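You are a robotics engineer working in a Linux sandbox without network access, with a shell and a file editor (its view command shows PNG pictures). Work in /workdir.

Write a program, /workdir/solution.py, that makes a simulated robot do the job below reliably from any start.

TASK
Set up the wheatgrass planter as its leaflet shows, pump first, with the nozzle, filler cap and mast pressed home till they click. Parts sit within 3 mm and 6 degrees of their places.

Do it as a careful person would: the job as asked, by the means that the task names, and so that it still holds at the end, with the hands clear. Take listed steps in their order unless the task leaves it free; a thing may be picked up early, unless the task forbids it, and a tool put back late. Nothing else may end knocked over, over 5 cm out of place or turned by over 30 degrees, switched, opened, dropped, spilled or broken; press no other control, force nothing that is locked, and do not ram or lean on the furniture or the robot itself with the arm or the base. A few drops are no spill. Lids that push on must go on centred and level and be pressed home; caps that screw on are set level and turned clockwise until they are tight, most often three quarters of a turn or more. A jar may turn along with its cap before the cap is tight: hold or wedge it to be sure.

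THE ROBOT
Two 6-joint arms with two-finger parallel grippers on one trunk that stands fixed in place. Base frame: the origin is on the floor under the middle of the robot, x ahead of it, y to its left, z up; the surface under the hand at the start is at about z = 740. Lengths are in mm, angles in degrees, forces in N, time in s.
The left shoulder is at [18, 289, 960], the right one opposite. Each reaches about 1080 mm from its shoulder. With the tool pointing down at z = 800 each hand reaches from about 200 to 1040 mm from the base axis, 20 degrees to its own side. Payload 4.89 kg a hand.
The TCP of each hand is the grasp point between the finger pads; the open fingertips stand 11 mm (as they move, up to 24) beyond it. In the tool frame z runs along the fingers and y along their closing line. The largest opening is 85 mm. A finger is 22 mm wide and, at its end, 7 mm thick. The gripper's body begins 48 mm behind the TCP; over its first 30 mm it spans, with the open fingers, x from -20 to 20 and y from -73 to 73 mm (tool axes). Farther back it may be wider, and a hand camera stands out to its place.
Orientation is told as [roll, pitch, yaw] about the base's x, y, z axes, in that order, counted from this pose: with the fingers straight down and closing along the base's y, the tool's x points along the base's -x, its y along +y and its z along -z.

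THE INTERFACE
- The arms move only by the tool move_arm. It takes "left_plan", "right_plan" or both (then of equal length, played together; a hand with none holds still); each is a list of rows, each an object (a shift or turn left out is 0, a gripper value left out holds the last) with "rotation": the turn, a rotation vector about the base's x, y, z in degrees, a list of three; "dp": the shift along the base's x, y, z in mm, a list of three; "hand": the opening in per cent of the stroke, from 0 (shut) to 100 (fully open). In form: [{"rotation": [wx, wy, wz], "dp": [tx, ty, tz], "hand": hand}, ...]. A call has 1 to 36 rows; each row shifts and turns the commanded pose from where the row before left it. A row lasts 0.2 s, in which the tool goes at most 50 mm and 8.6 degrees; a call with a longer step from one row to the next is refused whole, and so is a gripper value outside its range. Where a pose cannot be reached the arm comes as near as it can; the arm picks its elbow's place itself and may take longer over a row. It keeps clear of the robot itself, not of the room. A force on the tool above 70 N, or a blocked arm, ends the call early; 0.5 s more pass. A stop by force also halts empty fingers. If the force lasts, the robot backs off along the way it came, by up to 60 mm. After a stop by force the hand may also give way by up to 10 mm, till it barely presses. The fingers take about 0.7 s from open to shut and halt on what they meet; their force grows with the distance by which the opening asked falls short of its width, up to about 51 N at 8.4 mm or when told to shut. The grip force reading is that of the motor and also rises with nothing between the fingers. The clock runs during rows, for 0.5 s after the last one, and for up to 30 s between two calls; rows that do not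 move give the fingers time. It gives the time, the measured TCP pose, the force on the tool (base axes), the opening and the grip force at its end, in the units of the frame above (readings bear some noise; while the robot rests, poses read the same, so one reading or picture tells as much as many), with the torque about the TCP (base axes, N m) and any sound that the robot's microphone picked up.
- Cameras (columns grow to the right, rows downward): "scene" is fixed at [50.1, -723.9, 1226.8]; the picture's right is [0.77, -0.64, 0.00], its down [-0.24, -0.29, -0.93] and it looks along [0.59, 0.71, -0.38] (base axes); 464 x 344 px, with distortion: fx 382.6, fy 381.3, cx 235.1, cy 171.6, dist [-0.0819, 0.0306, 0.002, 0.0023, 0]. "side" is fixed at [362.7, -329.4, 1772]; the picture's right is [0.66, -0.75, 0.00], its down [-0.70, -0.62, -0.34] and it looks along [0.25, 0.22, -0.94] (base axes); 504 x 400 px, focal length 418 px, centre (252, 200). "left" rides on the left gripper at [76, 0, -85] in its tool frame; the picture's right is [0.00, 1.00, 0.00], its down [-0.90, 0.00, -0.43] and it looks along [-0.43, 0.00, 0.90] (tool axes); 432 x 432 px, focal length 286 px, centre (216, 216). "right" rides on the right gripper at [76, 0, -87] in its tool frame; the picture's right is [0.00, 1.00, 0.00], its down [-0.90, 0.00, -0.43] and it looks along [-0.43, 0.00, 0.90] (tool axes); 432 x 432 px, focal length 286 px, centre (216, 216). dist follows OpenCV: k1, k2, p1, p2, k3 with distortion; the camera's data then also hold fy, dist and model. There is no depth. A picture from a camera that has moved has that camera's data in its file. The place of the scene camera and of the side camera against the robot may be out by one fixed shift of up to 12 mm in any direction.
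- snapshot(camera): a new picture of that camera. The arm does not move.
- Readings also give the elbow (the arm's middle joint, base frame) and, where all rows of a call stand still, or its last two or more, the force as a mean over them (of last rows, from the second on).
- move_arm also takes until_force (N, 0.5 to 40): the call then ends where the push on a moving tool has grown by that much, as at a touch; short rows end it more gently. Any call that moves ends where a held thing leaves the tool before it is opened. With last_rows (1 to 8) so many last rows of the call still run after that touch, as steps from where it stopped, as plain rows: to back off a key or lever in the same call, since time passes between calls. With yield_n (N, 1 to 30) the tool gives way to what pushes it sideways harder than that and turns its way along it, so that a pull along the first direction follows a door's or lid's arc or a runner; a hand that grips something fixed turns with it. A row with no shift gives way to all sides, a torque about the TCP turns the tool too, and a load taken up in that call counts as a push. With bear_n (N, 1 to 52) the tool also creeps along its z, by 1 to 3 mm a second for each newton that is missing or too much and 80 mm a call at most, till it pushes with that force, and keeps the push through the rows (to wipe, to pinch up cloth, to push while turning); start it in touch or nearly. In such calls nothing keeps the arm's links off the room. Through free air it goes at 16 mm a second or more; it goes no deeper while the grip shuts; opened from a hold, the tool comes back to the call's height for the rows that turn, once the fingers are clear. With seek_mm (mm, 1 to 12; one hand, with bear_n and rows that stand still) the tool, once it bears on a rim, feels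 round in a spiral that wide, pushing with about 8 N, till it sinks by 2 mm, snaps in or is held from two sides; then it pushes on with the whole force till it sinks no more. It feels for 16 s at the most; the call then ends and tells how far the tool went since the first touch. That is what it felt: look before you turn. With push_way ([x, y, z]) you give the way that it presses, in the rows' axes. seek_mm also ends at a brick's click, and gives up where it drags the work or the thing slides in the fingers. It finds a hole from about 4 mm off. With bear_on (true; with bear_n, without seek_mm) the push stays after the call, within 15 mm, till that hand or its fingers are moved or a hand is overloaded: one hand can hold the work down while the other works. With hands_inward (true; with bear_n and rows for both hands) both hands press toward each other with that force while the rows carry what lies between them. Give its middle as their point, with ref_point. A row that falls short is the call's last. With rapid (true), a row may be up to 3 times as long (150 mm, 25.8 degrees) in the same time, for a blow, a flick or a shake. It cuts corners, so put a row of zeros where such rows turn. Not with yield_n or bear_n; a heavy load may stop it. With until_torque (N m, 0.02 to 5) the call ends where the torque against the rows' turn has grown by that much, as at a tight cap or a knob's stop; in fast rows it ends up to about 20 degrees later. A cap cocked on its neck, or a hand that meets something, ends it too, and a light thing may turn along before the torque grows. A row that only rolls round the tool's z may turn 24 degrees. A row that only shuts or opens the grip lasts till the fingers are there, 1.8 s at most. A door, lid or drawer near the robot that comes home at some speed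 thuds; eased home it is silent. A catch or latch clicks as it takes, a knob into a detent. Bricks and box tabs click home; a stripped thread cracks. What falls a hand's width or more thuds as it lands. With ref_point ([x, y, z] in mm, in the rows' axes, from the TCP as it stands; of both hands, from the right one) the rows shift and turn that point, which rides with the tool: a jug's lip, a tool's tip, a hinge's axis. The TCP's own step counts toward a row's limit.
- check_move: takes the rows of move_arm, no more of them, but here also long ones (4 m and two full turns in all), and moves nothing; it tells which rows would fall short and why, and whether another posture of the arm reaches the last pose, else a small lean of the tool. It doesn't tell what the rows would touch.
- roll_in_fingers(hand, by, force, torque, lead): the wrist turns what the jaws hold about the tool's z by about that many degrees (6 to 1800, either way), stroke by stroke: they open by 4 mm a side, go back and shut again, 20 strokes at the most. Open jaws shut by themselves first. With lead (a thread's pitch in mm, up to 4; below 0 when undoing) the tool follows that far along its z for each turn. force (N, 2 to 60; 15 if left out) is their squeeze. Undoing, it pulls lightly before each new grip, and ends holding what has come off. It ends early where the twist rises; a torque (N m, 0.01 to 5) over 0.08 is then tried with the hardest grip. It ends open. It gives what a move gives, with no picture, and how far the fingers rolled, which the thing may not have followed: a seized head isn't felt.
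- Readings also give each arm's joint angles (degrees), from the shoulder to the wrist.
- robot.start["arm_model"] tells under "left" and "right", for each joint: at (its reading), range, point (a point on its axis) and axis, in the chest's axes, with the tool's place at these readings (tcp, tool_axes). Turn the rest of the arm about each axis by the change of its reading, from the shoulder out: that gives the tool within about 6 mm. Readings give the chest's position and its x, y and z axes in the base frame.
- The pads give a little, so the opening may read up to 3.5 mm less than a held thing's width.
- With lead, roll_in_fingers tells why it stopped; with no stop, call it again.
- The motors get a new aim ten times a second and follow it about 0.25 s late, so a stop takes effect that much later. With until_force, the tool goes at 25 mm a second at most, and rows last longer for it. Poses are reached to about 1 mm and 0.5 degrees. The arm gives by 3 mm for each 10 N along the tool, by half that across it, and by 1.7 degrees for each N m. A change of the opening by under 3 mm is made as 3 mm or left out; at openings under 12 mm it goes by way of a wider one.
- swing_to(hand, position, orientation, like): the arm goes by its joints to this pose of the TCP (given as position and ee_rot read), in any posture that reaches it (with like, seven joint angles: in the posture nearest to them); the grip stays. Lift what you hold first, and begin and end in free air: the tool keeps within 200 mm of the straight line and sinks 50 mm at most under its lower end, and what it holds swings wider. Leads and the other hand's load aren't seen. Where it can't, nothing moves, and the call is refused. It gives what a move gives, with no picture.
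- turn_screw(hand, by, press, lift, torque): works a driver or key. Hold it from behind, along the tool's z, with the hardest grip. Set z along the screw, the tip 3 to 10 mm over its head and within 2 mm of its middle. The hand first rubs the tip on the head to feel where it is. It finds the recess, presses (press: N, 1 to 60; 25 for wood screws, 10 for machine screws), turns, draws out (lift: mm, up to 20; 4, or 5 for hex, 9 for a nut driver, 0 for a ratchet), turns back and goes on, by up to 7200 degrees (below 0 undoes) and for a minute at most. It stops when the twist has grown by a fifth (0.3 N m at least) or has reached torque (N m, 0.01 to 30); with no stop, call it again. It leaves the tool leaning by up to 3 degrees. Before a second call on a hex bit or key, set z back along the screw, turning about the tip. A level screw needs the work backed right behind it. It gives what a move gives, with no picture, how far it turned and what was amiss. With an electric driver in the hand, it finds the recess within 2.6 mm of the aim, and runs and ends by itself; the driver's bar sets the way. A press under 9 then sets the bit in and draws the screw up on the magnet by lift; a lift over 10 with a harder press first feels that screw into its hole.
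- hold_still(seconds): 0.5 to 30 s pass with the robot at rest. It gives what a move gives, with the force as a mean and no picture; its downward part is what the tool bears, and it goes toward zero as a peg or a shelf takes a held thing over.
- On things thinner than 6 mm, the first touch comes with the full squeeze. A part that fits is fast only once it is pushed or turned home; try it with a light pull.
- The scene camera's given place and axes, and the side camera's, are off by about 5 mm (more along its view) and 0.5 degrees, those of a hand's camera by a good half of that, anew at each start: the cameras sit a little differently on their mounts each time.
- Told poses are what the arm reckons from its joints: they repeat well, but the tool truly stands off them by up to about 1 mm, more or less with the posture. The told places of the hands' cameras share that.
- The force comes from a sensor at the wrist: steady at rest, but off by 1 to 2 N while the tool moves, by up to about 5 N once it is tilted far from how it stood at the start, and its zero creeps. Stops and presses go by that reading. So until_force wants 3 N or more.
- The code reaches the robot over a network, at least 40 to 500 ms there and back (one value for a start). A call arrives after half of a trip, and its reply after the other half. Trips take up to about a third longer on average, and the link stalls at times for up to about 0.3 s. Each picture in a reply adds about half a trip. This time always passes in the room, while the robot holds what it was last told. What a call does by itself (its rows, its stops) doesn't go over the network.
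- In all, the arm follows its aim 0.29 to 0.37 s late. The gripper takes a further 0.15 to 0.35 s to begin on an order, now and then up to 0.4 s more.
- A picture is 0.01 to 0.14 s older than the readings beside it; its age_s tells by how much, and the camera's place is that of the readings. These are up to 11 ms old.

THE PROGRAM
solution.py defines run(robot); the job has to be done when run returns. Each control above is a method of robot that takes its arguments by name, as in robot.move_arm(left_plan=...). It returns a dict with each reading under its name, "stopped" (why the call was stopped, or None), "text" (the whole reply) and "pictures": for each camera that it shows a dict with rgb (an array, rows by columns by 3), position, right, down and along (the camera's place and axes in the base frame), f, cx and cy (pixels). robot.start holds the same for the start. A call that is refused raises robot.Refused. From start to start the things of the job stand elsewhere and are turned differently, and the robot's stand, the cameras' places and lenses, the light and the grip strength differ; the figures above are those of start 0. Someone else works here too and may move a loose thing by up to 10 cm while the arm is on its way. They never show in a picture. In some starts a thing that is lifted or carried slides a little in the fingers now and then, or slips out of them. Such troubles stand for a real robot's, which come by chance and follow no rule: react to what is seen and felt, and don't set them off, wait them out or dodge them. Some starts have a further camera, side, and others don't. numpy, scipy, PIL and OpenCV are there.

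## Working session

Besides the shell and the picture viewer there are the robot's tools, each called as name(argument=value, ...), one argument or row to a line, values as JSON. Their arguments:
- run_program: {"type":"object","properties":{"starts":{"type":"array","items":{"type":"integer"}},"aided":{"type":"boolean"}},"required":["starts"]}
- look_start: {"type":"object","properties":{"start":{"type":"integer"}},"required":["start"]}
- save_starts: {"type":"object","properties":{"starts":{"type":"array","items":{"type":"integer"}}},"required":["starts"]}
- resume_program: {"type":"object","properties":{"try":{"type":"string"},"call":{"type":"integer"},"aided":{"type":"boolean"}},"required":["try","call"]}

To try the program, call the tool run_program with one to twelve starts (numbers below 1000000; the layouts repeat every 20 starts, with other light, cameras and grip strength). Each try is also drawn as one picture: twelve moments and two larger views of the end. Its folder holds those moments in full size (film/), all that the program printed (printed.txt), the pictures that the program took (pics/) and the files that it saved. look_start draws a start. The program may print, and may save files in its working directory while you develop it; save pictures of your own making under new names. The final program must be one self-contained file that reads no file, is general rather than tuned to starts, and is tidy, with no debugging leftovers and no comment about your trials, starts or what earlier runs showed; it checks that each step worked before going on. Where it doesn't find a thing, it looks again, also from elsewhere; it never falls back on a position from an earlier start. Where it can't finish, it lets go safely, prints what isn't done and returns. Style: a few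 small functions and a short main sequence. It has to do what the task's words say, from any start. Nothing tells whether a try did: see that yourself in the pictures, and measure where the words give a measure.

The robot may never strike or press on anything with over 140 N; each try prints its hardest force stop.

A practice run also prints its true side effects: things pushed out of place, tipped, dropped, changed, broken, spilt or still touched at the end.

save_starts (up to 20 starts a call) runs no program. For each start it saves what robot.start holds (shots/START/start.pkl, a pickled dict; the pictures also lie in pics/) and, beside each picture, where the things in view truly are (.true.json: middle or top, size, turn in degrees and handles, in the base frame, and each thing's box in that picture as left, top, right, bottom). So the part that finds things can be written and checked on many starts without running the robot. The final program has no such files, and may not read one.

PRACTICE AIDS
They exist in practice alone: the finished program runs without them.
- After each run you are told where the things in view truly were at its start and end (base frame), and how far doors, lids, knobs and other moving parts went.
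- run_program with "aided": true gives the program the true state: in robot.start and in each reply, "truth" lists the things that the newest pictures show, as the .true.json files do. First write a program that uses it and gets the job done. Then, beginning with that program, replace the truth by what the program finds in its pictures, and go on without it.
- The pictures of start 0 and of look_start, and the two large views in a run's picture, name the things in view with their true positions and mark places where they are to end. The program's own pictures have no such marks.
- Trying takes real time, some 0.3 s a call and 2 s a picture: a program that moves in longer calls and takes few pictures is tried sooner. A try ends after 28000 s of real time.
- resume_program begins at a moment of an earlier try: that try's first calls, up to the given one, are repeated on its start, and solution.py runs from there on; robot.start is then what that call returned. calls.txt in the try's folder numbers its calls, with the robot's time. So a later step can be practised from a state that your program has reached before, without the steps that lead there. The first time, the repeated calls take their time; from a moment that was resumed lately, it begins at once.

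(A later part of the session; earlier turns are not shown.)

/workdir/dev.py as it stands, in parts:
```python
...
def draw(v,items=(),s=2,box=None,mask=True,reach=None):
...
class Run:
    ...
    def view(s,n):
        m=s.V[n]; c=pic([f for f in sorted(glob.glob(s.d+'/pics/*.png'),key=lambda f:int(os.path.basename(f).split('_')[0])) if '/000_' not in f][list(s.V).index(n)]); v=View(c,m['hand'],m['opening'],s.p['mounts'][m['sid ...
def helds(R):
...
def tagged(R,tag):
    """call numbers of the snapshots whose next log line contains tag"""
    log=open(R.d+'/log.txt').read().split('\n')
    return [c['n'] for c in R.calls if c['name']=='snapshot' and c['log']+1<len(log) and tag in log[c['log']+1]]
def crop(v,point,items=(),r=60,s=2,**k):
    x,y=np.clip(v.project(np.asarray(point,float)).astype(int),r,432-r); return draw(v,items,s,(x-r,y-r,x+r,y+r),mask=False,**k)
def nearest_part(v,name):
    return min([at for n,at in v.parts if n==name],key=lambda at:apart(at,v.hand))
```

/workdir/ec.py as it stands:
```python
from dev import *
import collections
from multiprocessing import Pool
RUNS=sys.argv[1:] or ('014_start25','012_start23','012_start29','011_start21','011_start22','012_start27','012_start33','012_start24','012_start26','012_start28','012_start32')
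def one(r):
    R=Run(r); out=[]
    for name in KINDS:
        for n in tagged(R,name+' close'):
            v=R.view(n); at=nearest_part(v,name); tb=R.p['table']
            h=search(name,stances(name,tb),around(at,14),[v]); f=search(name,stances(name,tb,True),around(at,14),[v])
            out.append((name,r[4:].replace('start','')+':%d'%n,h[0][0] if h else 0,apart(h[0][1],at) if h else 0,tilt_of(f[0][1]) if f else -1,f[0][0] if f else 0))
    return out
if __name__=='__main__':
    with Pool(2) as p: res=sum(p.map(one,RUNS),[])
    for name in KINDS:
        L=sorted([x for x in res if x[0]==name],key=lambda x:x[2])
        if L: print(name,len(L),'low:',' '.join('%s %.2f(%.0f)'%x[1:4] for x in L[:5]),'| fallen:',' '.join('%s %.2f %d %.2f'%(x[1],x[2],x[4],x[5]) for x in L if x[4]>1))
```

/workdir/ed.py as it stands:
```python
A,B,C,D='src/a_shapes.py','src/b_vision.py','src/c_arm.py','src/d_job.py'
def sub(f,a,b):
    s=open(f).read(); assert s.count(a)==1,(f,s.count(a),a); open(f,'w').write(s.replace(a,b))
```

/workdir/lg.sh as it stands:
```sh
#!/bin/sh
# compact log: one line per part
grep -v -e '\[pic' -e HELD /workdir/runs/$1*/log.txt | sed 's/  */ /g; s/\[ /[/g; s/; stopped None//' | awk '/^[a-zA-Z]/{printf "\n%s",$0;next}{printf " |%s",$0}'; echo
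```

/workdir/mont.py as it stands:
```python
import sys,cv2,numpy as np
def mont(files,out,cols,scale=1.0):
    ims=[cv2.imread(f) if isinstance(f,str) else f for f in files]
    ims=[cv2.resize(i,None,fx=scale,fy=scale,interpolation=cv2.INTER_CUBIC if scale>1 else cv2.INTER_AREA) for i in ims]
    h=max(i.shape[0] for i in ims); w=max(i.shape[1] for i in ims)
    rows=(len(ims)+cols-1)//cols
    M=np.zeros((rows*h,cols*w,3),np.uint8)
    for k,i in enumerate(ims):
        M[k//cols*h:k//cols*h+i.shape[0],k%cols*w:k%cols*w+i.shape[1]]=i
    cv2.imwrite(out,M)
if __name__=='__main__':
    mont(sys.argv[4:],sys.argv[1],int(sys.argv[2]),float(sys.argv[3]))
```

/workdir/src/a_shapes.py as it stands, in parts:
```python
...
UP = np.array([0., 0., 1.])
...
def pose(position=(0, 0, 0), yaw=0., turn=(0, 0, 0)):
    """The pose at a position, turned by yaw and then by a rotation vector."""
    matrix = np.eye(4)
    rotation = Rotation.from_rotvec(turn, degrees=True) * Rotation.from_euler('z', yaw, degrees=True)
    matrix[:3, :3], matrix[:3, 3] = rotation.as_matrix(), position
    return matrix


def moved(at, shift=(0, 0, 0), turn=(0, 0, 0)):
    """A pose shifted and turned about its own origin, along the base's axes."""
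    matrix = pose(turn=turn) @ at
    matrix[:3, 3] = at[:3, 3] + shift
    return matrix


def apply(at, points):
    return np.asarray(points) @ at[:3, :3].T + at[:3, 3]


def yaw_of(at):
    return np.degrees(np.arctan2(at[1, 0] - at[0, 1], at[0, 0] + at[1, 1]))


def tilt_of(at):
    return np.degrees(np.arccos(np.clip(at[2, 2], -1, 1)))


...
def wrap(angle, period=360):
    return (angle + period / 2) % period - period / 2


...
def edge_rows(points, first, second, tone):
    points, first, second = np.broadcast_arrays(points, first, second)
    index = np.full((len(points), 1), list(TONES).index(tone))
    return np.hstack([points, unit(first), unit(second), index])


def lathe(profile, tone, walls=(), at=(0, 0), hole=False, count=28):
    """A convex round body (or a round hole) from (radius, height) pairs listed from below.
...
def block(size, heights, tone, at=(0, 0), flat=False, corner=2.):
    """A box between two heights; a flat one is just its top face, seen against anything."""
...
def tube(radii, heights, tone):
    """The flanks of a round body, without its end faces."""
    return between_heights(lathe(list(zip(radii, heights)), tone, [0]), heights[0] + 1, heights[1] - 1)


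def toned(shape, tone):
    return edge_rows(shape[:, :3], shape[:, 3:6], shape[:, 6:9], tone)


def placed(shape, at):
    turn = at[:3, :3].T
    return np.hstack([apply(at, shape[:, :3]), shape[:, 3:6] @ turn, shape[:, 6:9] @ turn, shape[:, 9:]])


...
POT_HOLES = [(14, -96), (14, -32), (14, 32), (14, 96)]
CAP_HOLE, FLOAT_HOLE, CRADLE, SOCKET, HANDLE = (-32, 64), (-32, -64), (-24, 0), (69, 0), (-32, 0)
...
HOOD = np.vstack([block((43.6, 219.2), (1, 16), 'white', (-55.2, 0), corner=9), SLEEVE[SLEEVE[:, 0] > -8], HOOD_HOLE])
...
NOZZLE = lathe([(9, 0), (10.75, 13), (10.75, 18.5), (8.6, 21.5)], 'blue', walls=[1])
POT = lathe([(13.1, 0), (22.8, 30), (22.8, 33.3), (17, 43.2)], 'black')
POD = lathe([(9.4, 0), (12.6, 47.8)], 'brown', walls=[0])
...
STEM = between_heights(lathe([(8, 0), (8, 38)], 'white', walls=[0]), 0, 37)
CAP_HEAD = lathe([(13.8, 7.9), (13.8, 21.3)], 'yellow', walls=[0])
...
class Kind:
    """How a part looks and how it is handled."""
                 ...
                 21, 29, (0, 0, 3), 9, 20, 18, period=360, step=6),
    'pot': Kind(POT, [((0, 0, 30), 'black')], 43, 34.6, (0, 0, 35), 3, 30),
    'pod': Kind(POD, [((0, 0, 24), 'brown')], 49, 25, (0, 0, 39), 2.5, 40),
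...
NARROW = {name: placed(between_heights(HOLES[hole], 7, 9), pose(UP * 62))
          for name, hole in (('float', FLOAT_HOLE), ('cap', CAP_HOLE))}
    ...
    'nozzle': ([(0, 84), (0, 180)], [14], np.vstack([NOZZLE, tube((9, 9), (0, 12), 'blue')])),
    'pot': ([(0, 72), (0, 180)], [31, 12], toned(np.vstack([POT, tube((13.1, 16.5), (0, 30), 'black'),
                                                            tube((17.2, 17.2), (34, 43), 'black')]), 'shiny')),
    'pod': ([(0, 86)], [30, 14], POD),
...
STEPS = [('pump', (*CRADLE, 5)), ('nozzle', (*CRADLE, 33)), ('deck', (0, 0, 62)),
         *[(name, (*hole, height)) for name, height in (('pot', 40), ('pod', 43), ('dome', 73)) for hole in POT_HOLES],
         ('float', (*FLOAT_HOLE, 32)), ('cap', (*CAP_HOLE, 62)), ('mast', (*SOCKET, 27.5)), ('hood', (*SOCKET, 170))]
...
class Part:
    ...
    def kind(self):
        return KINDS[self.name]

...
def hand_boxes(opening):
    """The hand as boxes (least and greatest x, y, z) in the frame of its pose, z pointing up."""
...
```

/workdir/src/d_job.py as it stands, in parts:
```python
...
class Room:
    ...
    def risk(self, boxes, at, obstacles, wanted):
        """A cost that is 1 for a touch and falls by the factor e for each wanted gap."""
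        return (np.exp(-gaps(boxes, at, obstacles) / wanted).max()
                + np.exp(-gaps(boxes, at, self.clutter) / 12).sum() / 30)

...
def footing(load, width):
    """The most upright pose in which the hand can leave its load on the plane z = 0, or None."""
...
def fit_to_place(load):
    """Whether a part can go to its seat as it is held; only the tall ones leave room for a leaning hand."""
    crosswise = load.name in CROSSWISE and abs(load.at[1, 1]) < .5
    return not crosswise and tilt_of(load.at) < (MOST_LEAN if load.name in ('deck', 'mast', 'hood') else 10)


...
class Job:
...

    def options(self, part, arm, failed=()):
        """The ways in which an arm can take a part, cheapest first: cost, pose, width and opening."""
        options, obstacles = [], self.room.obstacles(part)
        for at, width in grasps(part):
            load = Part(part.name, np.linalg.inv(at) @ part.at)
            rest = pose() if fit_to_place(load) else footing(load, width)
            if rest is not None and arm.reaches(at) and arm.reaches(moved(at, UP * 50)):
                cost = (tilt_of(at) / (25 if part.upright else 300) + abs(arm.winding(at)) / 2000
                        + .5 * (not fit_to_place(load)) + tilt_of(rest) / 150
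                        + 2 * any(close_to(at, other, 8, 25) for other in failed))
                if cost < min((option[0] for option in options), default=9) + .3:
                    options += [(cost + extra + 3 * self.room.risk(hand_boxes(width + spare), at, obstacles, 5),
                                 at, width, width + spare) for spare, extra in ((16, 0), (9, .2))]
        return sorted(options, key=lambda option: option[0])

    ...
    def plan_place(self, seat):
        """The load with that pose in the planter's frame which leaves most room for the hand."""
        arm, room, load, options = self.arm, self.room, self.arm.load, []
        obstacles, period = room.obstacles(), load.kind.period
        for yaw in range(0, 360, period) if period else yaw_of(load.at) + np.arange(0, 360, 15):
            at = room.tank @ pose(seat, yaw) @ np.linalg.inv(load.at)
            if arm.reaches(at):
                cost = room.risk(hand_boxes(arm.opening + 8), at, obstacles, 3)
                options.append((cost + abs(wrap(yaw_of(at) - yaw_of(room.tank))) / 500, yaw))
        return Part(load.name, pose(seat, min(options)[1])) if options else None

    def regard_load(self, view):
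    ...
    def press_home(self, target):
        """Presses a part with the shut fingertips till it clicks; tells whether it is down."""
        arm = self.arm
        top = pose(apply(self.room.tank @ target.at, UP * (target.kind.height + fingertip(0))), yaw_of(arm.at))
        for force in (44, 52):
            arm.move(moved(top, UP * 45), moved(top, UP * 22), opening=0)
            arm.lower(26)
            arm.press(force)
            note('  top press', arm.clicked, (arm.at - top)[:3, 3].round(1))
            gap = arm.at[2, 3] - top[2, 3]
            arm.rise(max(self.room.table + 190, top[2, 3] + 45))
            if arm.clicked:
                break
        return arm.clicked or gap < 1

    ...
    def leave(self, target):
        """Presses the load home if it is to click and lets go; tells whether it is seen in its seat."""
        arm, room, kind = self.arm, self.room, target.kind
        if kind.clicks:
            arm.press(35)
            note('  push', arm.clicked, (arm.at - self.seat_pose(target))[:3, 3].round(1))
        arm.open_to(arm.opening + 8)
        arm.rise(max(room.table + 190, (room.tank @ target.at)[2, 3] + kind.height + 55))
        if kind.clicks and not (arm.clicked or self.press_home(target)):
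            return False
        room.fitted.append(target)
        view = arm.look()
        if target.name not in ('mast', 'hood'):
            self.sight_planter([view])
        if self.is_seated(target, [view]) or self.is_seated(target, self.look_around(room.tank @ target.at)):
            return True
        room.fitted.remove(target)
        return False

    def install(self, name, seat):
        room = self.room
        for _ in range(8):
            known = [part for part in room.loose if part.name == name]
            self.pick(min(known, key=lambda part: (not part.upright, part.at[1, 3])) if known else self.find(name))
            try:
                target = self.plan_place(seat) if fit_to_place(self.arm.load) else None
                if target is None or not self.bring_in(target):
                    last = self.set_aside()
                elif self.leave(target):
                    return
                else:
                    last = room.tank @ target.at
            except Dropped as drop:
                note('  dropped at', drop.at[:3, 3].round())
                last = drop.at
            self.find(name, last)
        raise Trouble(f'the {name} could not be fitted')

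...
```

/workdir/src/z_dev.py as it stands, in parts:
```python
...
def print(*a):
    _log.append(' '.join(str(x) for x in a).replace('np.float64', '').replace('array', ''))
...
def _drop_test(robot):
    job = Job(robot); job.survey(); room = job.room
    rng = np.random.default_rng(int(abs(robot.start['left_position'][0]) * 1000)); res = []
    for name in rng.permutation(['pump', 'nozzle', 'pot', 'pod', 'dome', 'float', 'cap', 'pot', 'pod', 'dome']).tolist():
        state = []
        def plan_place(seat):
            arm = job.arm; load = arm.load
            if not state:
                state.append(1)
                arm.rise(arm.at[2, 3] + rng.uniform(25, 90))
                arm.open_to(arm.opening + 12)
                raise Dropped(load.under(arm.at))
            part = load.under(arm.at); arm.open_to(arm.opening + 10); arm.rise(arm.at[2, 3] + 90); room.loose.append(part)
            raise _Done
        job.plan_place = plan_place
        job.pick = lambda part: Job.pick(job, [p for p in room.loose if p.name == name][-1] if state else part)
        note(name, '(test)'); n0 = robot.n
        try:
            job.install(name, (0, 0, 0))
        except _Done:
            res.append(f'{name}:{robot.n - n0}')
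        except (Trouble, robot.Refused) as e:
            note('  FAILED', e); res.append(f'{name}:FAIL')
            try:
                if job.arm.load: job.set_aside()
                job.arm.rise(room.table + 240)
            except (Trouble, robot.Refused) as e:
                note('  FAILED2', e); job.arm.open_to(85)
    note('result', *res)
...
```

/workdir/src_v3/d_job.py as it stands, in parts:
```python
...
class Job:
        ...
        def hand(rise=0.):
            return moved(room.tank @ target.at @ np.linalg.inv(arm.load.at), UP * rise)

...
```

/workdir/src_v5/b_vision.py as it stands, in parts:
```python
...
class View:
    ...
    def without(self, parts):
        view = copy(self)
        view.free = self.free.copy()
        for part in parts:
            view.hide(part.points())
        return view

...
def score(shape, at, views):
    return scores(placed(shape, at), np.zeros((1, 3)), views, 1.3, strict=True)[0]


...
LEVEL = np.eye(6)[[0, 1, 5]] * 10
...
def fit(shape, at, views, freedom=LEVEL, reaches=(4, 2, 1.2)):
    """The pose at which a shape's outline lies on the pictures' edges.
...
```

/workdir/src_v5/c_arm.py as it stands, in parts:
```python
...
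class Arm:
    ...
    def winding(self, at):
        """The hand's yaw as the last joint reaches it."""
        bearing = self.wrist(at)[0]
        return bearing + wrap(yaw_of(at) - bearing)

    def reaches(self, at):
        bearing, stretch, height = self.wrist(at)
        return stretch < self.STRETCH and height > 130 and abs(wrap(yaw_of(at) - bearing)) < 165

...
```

```bash
cd /workdir && export OMP_NUM_THREADS=1 OPENBLAS_NUM_THREADS=1 && for s in 55 56 57 58 59; do ./lg.sh 021_start$s | grep -E '^(float|cap|mast|hood) \(' | sed 's/((/(/g; s/(\[/[/g; s/\])/]/g; s/\. / /g; s/\., /, /g; s/\.\]/]/g; s/0\.\([0-9]\)/.\1/g; s/([^|]*) | plan[^|]*|//' | grep -v aside | cut -c1-420; done; cat > t1.py <<'E'
from dev import *
ims=[]
for s in (55,56,57,58,59):
    R=Run('021_start%d'%s)
    name,n,at=[h for h in helds(R) if h[0]=='cap'][0]
    v=R.view(n); a=v.hand@at; tank=[p for nm,p in v.parts if nm=='tank'][0]
    ims.append(crop(v,apply(a,(0,0,-8)),[(CAP_HEAD,a),(NARROW['cap'],tank)],r=55,s=4,reach=4))
R=Run('021_start51'); n=tagged(R,'pot close')[2]; v=R.view(n); at=nearest_part(v,'pot')
ims.append(crop(v,apply(at,(0,0,30)),[(POT,at)],r=110,s=2))
mont(ims,'v/a.png',3,1)
E
python3 t1.py
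```

```text
float  float close [(1.0), [-.5, .3], 0)] | held 1.00 1.00 .1 | planter .68 [1.1 .1] .1 | hole .64 [2.9 -.1] | tip .79 [.9 -.3] | touch True [.6 .3 37.8] | press [.7 .5 37.8] | held .90 .88 -.7 | touch True [.7 -.4 38.1] | press [.9 -.2 38.1] | held .91 .91 -.0 | touch True [-.4 -.4 37.8] | press [-.9 .2 2.2] | planter .90 [-2.6 .1] .0 | seated .98 [1.6 -.6]
cap  cap close [(.85), [.1, .7], 0)] | held .82 .82 -.2 | planter .69 [.1 -.5] .1 | hole .73 [2.9 .5] | touch True [.6 .2 7.8] | push False [-2.3 1 2.8] | [294 heard snap] | top press True [1.6 2 -1 ] | planter .96 [-2.8 -.5] -.1 | seated .82 [.8 1 ]
mast  mast close [(.75), [.2, -.3], 0)] | held .45 .35 -1.3 | planter .83 [-1.1 .4] -.1 | touch True [-.4 .2 .8] | [312 heard snap] | push True [.2 -.4 -.6] | seated .61 [-1 -.1]
float  float close [(1.0), [-.9, -.2], 0)] | held .96 .97 -.4 | planter .82 [-0 1.2] .1 | hole .67 [1.6 -.7] | tip .75 [1 .2] | touch True [.2 -.5 .2] | planter .92 [-1.4 .6] .1 | seated 1.00 [1.2 -.9]
cap  cap close [(.73), [-1.5, -0 ], 0)] | held .72 .71 -.7 | planter .86 [.3 -.7] .1 | hole .89 [1.7 -.1] | touch True [-.2 .1 7.6] | [280 heard snap] | push True [-.5 .5 -2.7] | planter .93 [-1.7 -.1] .0 | seated .84 [.8 .3]
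mast  mast close [(.76), [-.9, -.4], 0)] | held .49 .37 -.3 | planter .91 [.2 .4] -.1 | touch True [-.4 0 3.8] | [299 heard snap] | press [-.9 .2 -.4] | push True [.6 .1 -14.5] | seated .85 [-1.1 -.2]
hood  hood close [(.81), [1.1, -.8], 0)] | held .12 .18 -.7 | touch True [1.1 -.1 16.5] | press [1.1 -.4 .2] | seated .90 [.5 .1]
float  float close [(.93), [1.2, -1 ], 0)] | held .19 .80 -2.6 | planter .85 [-.1 -1.6] -.1 | hole .88 [1.8 0 ] | tip .55 [-.1 .1] | touch True [.4 -0 -2.6] | planter .96 [-2.1 .1] -.0 | seated .84 [.5 -1 ]
cap  cap close [(.74), [.8, -1.6], 0)] | held .77 .62 -1.3 | planter .73 [-.2 1.2] -.0 | hole .86 [1.6 -.7] | touch True [-.1 -.4 1.2] | [318 heard snap] | push True [.8 .2 -3.2] | planter .87 [-1.2 .3] -.2 | seated .59 [1 -.9]
mast  mast close [(.67), [0 , -.2], 0)] | held .50 .42 -1.3 | planter .93 [.8 .8] -.2 | touch True [.1 .3 1.1] | [337 heard snap] | push True [.2 -.3 -.5] | seated .85 [.5 -.2]
hood  hood close [(.37), [-5.9, -.3], 0)] | spot hood [(.88), [762, 311, 740], 0), (.04), [655, 169, 810], 0)] | plan .11 lean 0 | hood close [(.86), [.6, -.1], 0)] | held .28 .26 .5 | touch True [.1 -.4 9.8] | press [.2 -.1 8.6] | seated .16 [3 .1] | seated .02 [-.6 -.5] | spot hood [(.33), [795, 166, 740], 0), (.3), [635, 40, 810], 0)] | spot hood [(.4), [795, -53, 740], 0), (.22), [588, 89, 810], 0)] | spot hood [
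float  float close [(1.0), [-.6, .1], 0)] | held .91 .91 .0 | planter .73 [.5 -1 ] .1 | hole .77 [2 .6] | tip .79 [.6 -0 ] | touch True [-.1 -.3 0 ] | planter .83 [-2.1 -.4] -.0 | seated .93 [1.3 -1.1]
cap  cap close [(.7), [-.9, .3], 0)] | held .79 .64 -.7 | planter .77 [-0 -.1] .0 | hole .77 [2.9 .8] | touch True [-.3 .1 6.6] | [272 heard snap] | push True [-1 .3 -2.7] | planter .92 [-2.6 -.1] -.1 | seated .77 [1.2 -.4]
mast  mast close [(.51), [-1.4, -.4], 0)] | held .37 .24 -.6 | planter .90 [.2 .5] -.1 | touch True [-.6 .3 31.3] | press [-.4 -0 31.2] | held .44 .39 -.8 | touch True [.6 .1 31.7] | press [1.3 .6 3.2] | [299 heard snap] | push True [2 .3 -13.9] | seated .74 [-.3 -1 ]
hood  hood close [(.8), [1.2, -.5], 0)] | held .21 .19 -.8 | touch True [1.2 -0 .2] | seated .96 [.8 .6]
float  float close [(1.0), [-.8, .7], 0)] | held .93 .93 -.4 | planter .82 [-.2 1.7] .1 | hole 1.00 [.2 1.7] | tip .79 [.9 .2] | touch True [-.6 -.7 9.4] | press [.2 -1 .3] | planter .93 [-.4 -1.5] .0 | seated 1.00 [.3 1.2]
cap  cap close [(.79), [-1.1, 1.2], 0)] | held .53 .58 1.1 | planter .85 [.4 -.4] -.1 | hole .82 [.5 1.8] | touch True [-1.1 1.8 8 ] | push False [.7 2.7 5.7] | top press False [1.3 .8 6.4] | [317 heard snap; stopped stopped in row 8 (right hand): the force on the tool passed its limit at 70 N (the readings are from after the stop); the commanded pose is now the measured one] | top press True [1.5 .9 -.8] | planter .
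mast  mast close [(.75), [-.7, -.9], 0)] | held .50 .38 -1.2 | planter .96 [.1 -1.3] -.1 | touch True [0 .3 .7] | [334 heard snap] | push True [0 .1 -.8] | seated .94 [.4 -.6]
hood  hood close [(.83), [.7, -1.2], 0)] | held .21 .19 -.2 | touch True [.7 -0 16.8] | press [.7 -.3 -0 ] | seated .98 [.6 .5]
```

View /workdir/v/a.png

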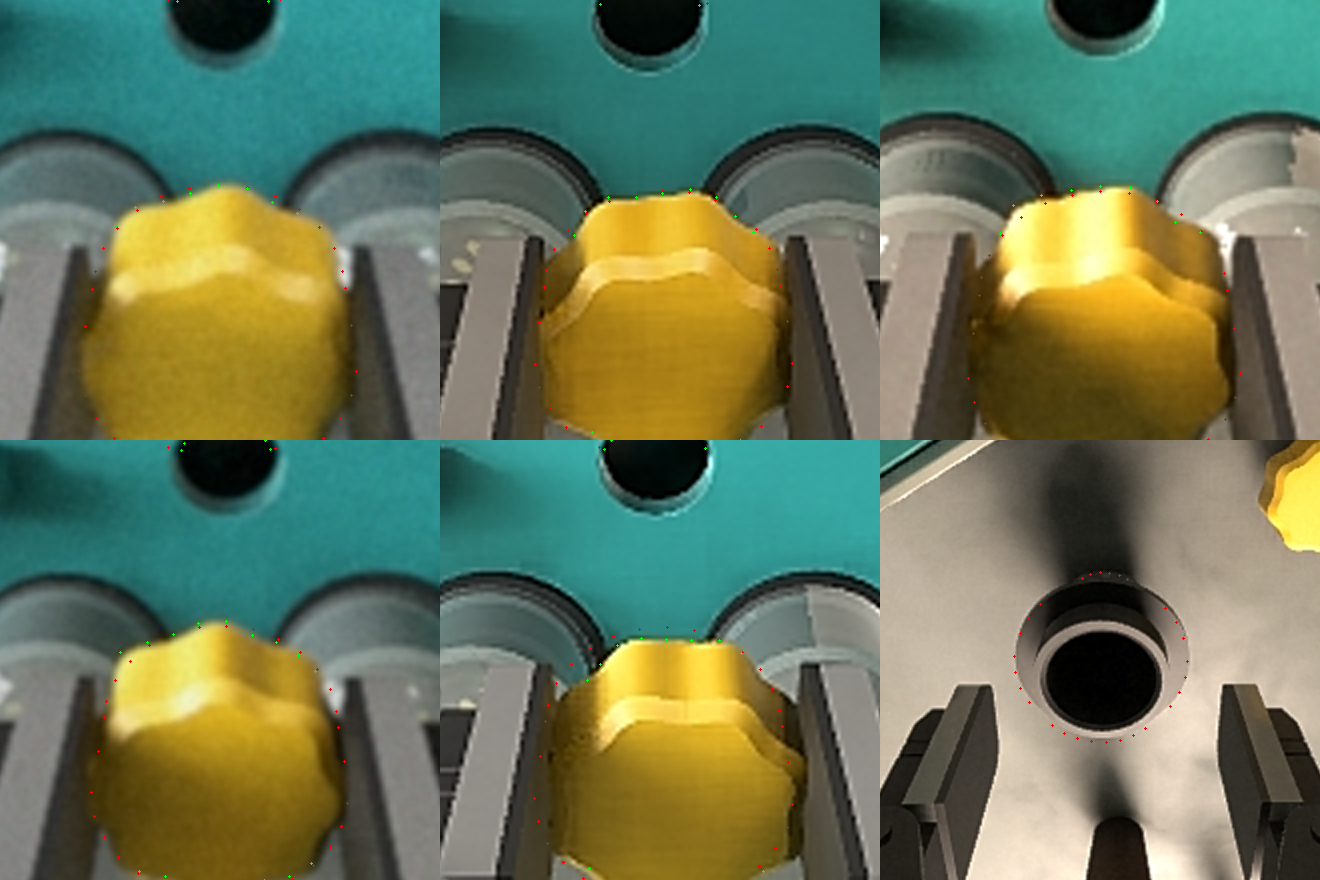

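```bash
cd /workdir && export OMP_NUM_THREADS=1 OPENBLAS_NUM_THREADS=1 && cat > t1.py <<'E'
from dev import *
ims=[]
R=Run('021_start57'); name,n,at=[h for h in helds(R) if h[0]=='hood'][0]; ns=list(R.V); i=ns.index(n)
v=R.view(n); ims.append(draw(v,[(HOOD,v.hand@at)],s=1,mask=False))
for k in ns[i+1:i+3]:
    v=R.view(k); tank=[p for nm,p in v.parts if nm=='tank'][0]; ims.append(draw(v,[(HOOD,tank@pose((69,0,170)))],s=1,mask=False))
mont(ims,'v/a.png',3,1.05)
for c in R.calls[n:n+7]: print(c['n'],c['kw'],c.get('left_position'),c.get('left_ft_force'),c.get('left_ft_torque'),c.get('left_grip_width'))
# hole offsets in the calibration views
OUT=block((102,270),(0,8),'teal',corner=4)
res=[]
for s in (51,55,56,57,58,59):
    R=Run('021_start%d'%s); ns=list(R.V); views=[R.view(n) for n in ns[5:9]+ns[14:18]]
    deck=[a for n,a in R.view(ns[18]).parts if n=='deck'][0]; deck=fit(OUT,deck,views,LEVEL,(2,1.2)); row=[]
    for at,r in ((CAP_HOLE,10.5),(FLOAT_HOLE,8.6),(POT_HOLES[0],17.5),(POT_HOLES[2],17.5)):
        sh=lathe([(r,7.9 if r<15 else 0),(r,8)],'teal',at=at,hole=True); h=fit(sh,deck,views,LEVEL[:2],(3,1.5,1))
        row+=list((np.linalg.inv(deck)@h)[:2,3])+[score(sh,h,views)]
    res.append(row)
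print(np.round(res,2))
E
python3 t1.py
```

```text
359 {'left_plan': 2} [642.9, 49.2, 965.0] [0.7, 0.0, -0.3] [0.0, 0.06, 0.02] 28.4
360 {'left_plan': 10, 'until_force': 5} [643.5, 49.6, 945.8] [1.1, 0.4, -2.6] [0.02, 0.13, -0.13] 28.4
361 {'left_plan': 16, 'bear_n': 18, 'push_way': [0, 0, -1]} [643.6, 49.8, 944.7] [0.8, 0.4, 16.7] [0.08, 0.47, -0.12] 28.4
362 {'left_plan': 1} [643.6, 49.9, 944.6] [2.0, -0.6, 8.8] [0.06, 0.33, -0.04] 28.4
363 {'left_plan': 1} [643.7, 49.9, 944.5] [1.2, -0.1, 0.4] [0.03, 0.18, 0.01] 36.0
364 {'left_plan': 2} [643.4, 49.9, 981.7] [0.7, -0.1, -0.3] [0.0, 0.1, 0.01] 36.0
365 {'left_plan': 1, 'until_force': 8} [643.4, 49.7, 986.2] [0.6, -0.3, 0.1] [0.04, 0.09, 0.0] 36.0
[[ 0.33  0.93  0.7   0.72  0.34  0.62  1.05  0.04  0.97  0.57  0.2   0.99]
 [ 0.63  1.04  0.69  0.57 -1.31  0.6   0.4  -0.47  0.97  0.42 -0.19  0.99]
 [ 1.04  0.35  0.72  1.47 -0.68  0.7   0.6  -0.25  0.98  0.59 -0.11  0.99]
 [ 0.63  0.71  0.77  1.44  0.07  0.69  0.79 -0.26  0.98  0.63 -0.1   0.99]
 [ 1.3   0.43  0.69  1.55  0.24  0.7   0.74 -0.6   0.98  0.71 -0.19  0.99]
 [ 0.69  1.35  0.62  1.88 -0.46  0.64  0.8  -0.27  0.98  0.76  0.02  0.98]]
```

View /workdir/v/a.png

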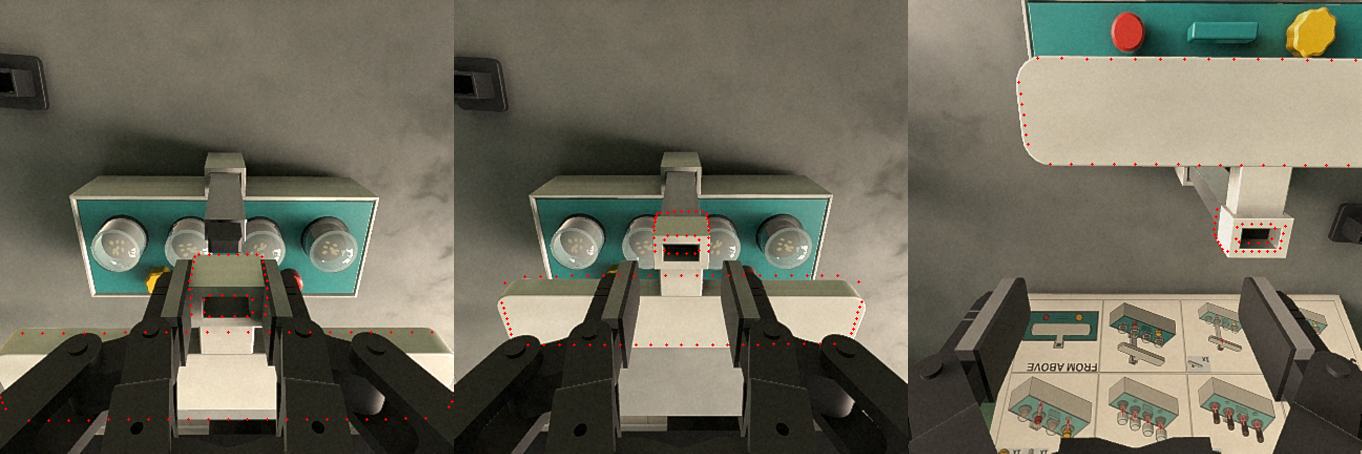

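```bash
cd /workdir && export OMP_NUM_THREADS=1 OPENBLAS_NUM_THREADS=1 && cat > eh.py <<'E'
from dev import *
seats=dict(STEPS)
def ring(at,r): return placed(lathe([(r,7.9),(r,8)],'teal',at=at,hole=True),pose(UP*62))
FULL={'float':ring(FLOAT_HOLE,8.7),'cap':ring(CAP_HOLE,10.6)}
rows={'float':[],'cap':[]}
for d in sorted(glob.glob('runs/01[2-8]*')+glob.glob('runs/02[1-9]*')):
    r=os.path.basename(d)
    if r in ('017_start24','017_start25','017_start34','018_start34'): continue
    try: R=Run(r)
    except Exception as e: continue
    for nm in ('float','cap'):
        H=[h for h in helds(R) if h[0]==nm]
        if not H: continue
        name,n,at=H[0]; v=R.view(n); a=v.hand@at; side=R.V[n]['side']; ns=list(R.V)
        tank=[p for k,p in v.parts if k=='tank'][0]
        rel=[c for c in R.calls[n:] if c['name']=='move_arm' and c[side+'_grip_width']>v.opening+4][0]
        end=np.array(rel[side+'_position'])[:2]+(a[:3,3]-v.hand[:3,3])[:2]
        w=v.without([Part(nm,a)]); row=list(end-apply(tank,seats[nm])[:2])
        for shape in (NARROW[nm],FULL[nm]):
            s=fit(shape,tank,[w],LEVEL[:2]); row+=list(end-apply(s,seats[nm])[:2])+[score(shape,s,[w])]
        if nm=='float': row+=list((fit(STEM,a,[v],LEVEL[:2])-a)[:2,3])
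        rows[nm].append(row)
np.set_printoptions(suppress=True,linewidth=150)
for k,v in rows.items():
    v=np.array(v); print(k,len(v),'prior, near, full, tip'); print(v.mean(0).round(2)); print(v.std(0).round(2))
    if k=='float': print('full+tip',(v[:,5:7]+v[:,8:10]).mean(0).round(2),(v[:,5:7]+v[:,8:10]).std(0).round(2),'near+tip',(v[:,2:4]+v[:,8:10]).mean(0).round(2),(v[:,2:4]+v[:,8:10]).std(0).round(2))
E
python3 eh.py
```

```text
float 13 prior, near, full, tip
[ 0.64 -0.32 -0.8  -0.29  0.79 -0.78 -0.7   0.84  0.35 -0.04]
[0.87 1.16 0.5  0.46 0.12 0.53 0.61 0.09 0.65 0.18]
full+tip [-0.44 -0.74] [0.57 0.56] near+tip [-0.45 -0.33] [0.63 0.45]
cap 12 prior, near, full, tip
[ 1.27  0.51 -0.36  0.47  0.84 -0.32  0.    0.84]
[0.96 1.21 1.11 1.03 0.07 1.11 1.1  0.07]
```

```bash
cd /workdir && export OMP_NUM_THREADS=1 OPENBLAS_NUM_THREADS=1 && python3 ev.py pot | cut -c1-20 | tr '\n' ' '; echo; python3 ec.py 021_start51 021_start57 021_start55 021_start56 021_start58 021_start59 018_start24 018_start25 018_start26| grep -E '^(pot|pump|dome|mast)' | cut -c1-260; python3 - <<'E'
from ed import *
sub(A,"POT = lathe([(13.1, 0), (22.8, 30), (22.8, 33.3), (17, 43.2)], 'black')","POT = lathe([(13.1, 0), (22.8, 30), (22.8, 33.3), (17, 43.2)], 'shiny')\nMOUTH = lathe([(14, 43.1), (14, 43.2)], 'black')")
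sub(A,"'pot': Kind(POT, ","'pot': Kind(np.vstack([POT, MOUTH]), ")
sub(A,"""toned(np.vstack([POT, tube((13.1, 16.5), (0, 30), 'black'),
                                                            tube((17.2, 17.2), (34, 43), 'black')]), 'shiny')),""","""np.vstack([POT, tube((13.1, 16.5), (0, 30), 'shiny'),
                                                      tube((17.2, 17.2), (34, 43), 'shiny')])),""")
sub(A,"""def toned(shape, tone):
    return edge_rows(shape[:, :3], shape[:, 3:6], shape[:, 6:9], tone)


""","")
sub(D,"""    def options(self, part, arm, failed=()):""","""    def seatings(self, arm, load, seat):
        \"\"\"The turns in which an arm can bring a load to its seat, each with the hand's pose there.\"\"\"
        period = load.kind.period
        for yaw in range(0, 360, period) if period else yaw_of(load.at) + np.arange(0, 360, 15):
            at = self.room.tank @ pose(seat, yaw) @ np.linalg.inv(load.at)
            if fit_to_place(load) and arm.reaches(at):
                yield yaw, at

    def options(self, part, arm, failed=()):""")
sub(D,"""            rest = pose() if fit_to_place(load) else footing(load, width)
            if rest is not None and arm.reaches(at) and arm.reaches(moved(at, UP * 50)):
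                cost = (tilt_of(at) / (25 if part.upright else 300) + abs(arm.winding(at)) / 2000
                        + .5 * (not fit_to_place(load)) + tilt_of(rest) / 150
""","""            direct = any(self.seatings(arm, load, dict(STEPS)[part.name]))
            rest = pose() if direct else footing(load, width)
            if rest is not None and arm.reaches(at) and arm.reaches(moved(at, UP * 50)):
                cost = (tilt_of(at) / (25 if part.upright else 300) + abs(arm.winding(at)) / 2000
                        + .5 * (not direct) + tilt_of(rest) / 150
""")
sub(D,"""        \"\"\"The load with that pose in the planter's frame which leaves most room for the hand.\"\"\"
        arm, room, load, options = self.arm, self.room, self.arm.load, []
        obstacles, period = room.obstacles(), load.kind.period
        for yaw in range(0, 360, period) if period else yaw_of(load.at) + np.arange(0, 360, 15):
            at = room.tank @ pose(seat, yaw) @ np.linalg.inv(load.at)
            if arm.reaches(at):
                cost = room.risk(hand_boxes(arm.opening + 8), at, obstacles, 3)
                options.append((cost + abs(wrap(yaw_of(at) - yaw_of(room.tank))) / 500, yaw))
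        return Part(load.name, pose(seat, min(options)[1])) if options else None
""","""        \"\"\"The load with that pose in the planter's frame which leaves most room for the hand, or None.\"\"\"
        arm, room, obstacles = self.arm, self.room, self.room.obstacles()
        options = [(room.risk(hand_boxes(arm.opening + 8), at, obstacles, 3)
                    + abs(wrap(yaw_of(at) - yaw_of(room.tank))) / 500, yaw)
                   for yaw, at in self.seatings(arm, arm.load, seat)]
        return Part(arm.load.name, pose(seat, min(options)[1])) if options else None
""")
sub(D,"target = self.plan_place(seat) if fit_to_place(self.arm.load) else None","target = self.plan_place(seat)")
sub(D,"""        \"\"\"Presses a part with the shut fingertips till it clicks; tells whether it is down.\"\"\"""","""        \"\"\"Presses a part down with the shut fingertips; tells whether it has clicked or is down.\"\"\"""")
sub(D,"for force in (44, 52):","for force in (44, 52) if target.kind.clicks else (20,):")
sub(D,"return arm.clicked or gap < 1","return arm.clicked or gap < 2")
sub(D,"""        if kind.clicks and not (arm.clicked or self.press_home(target)):
""","""        if (kind.clicks or target.name == 'hood') and not (arm.clicked or self.press_home(target)):
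""")
E
python3 ev.py pot | cut -c1-20| tr '\n' ' '; echo; python3 ec.py 021_start51 021_start57 021_start55 021_start56 021_start58 021_start59 018_start24 018_start25 018_start26| grep -E '^(pot)' | cut -c1-400; python3 ef.py pot | cut -c1-6,13-55 | tr '\n' ';'
```

```text
 21 pot 0.88/0.30     22 pot 0.87/0.49     23 pot 0.80/0.42     24 pot 0.83/0.33     25 pot 0.85/0.41     26 pot 0.74/0.00     27 pot 0.79/0.00     28 pot 0.83/0.26     29 pot 0.89/0.32     32 pot 0.81/0.16     33 pot 0.85/0.25    
mast 7 low: 58:282 0.51(1) 57:328 0.67(0) 25:288 0.68(0) 26:303 0.71(2) 59:325 0.75(1) | fallen: 
pot 43 low: 51:124 0.32(9) 51:159 0.35(10) 24:104 0.37(1) 51:145 0.40(21) 26:96 0.42(2) | fallen: 51:124 0.32 72 0.64 51:159 0.35 72 0.66 24:104 0.37 72 0.74 51:145 0.40 72 0.62 26:96 0.42 72 0.48 24:111 0.42 72 0.63 51:166 0.44 72 0.59 26:103 0.44 72 0.62 51:
dome 32 low: 24:216 0.64(1) 56:232 0.65(0) 24:240 0.67(1) 58:236 0.68(1) 25:235 0.71(0) | fallen: 
pump 12 low: 56:45 0.78(1) 57:46 0.79(1) 24:46 0.83(1) 59:46 0.83(1) 26:45 0.84(2) | fallen: 
 21 pot 0.87/0.00     22 pot 0.84/0.00     23 pot 0.82/0.00     24 pot 0.90/0.12     25 pot 0.92/0.41     26 pot 0.80/0.18     27 pot 0.83/0.00     28 pot 0.80/0.00     29 pot 0.89/0.00     32 pot 0.83/0.00     33 pot 0.89/0.00    
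pot 43 low: 57:115 0.80(1) 55:118 0.80(0) 26:129 0.82(0) 55:92 0.82(1) 57:178 0.83(1) | fallen: 
01727  true 72 | 0.48@72(3) 0.40@72(5) 0.34@72(9);01727  true 72 | 0.75@72(1) 0.51@72(3) 0.37@0(5) ;01920  true 73 | 0.66@72(1) 0.48@72(168) 0.36@72(;01931  true 72 | 0.73@72(1) 0.46@72(166) 0.26@0(6;01935  true 72 | 0.71@72(2) 0.44@72(8) 0.39@72(2);01936  true 72 | 0.84@72(2) 0.46@72(4) 0.41@72(6);02037  true 72 | 0.62@72(1) 0.39@0(4) 0.30@0(127);02037  true 72 | 0.92@0(176) 0.66@72(172) 1s;02038  true 72 | 0.61@72(2) 0.52@180(286) 0.40@72;02038  true 72 | 0.95@0(230) 0.68@72(230) 0.17@0(;02039  true 72 | 0.70@72(2) 0.45@72(7) 0.36@72(5);02039  true 0 | 0.97@0(3) 0.46@72(6) 0.37@72(7) 1;02039  true 0 | 0.96@0(2) 0.66@72(3) 0.36@72(6) 1;
```

```bash
cd /workdir && cat build.sh && ./build.sh && wc -l solution.py src/*.py
```

```text
#!/bin/sh
# note(...) lines are development logging; the final build drops them
cd /workdir; if [ "$1" = final ]; then cat src/[a-y]_*.py | grep -v '^ *note(' > solution.py; else cat src/[a-z]_*.py > solution.py; fi; python3 -m py_compile solution.py && wc -l solution.py
1410 solution.py
  1410 solution.py
   311 src/a_shapes.py
   282 src/b_vision.py
   139 src/c_arm.py
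   601 src/d_job.py
    77 src/z_dev.py
  2820 total
```

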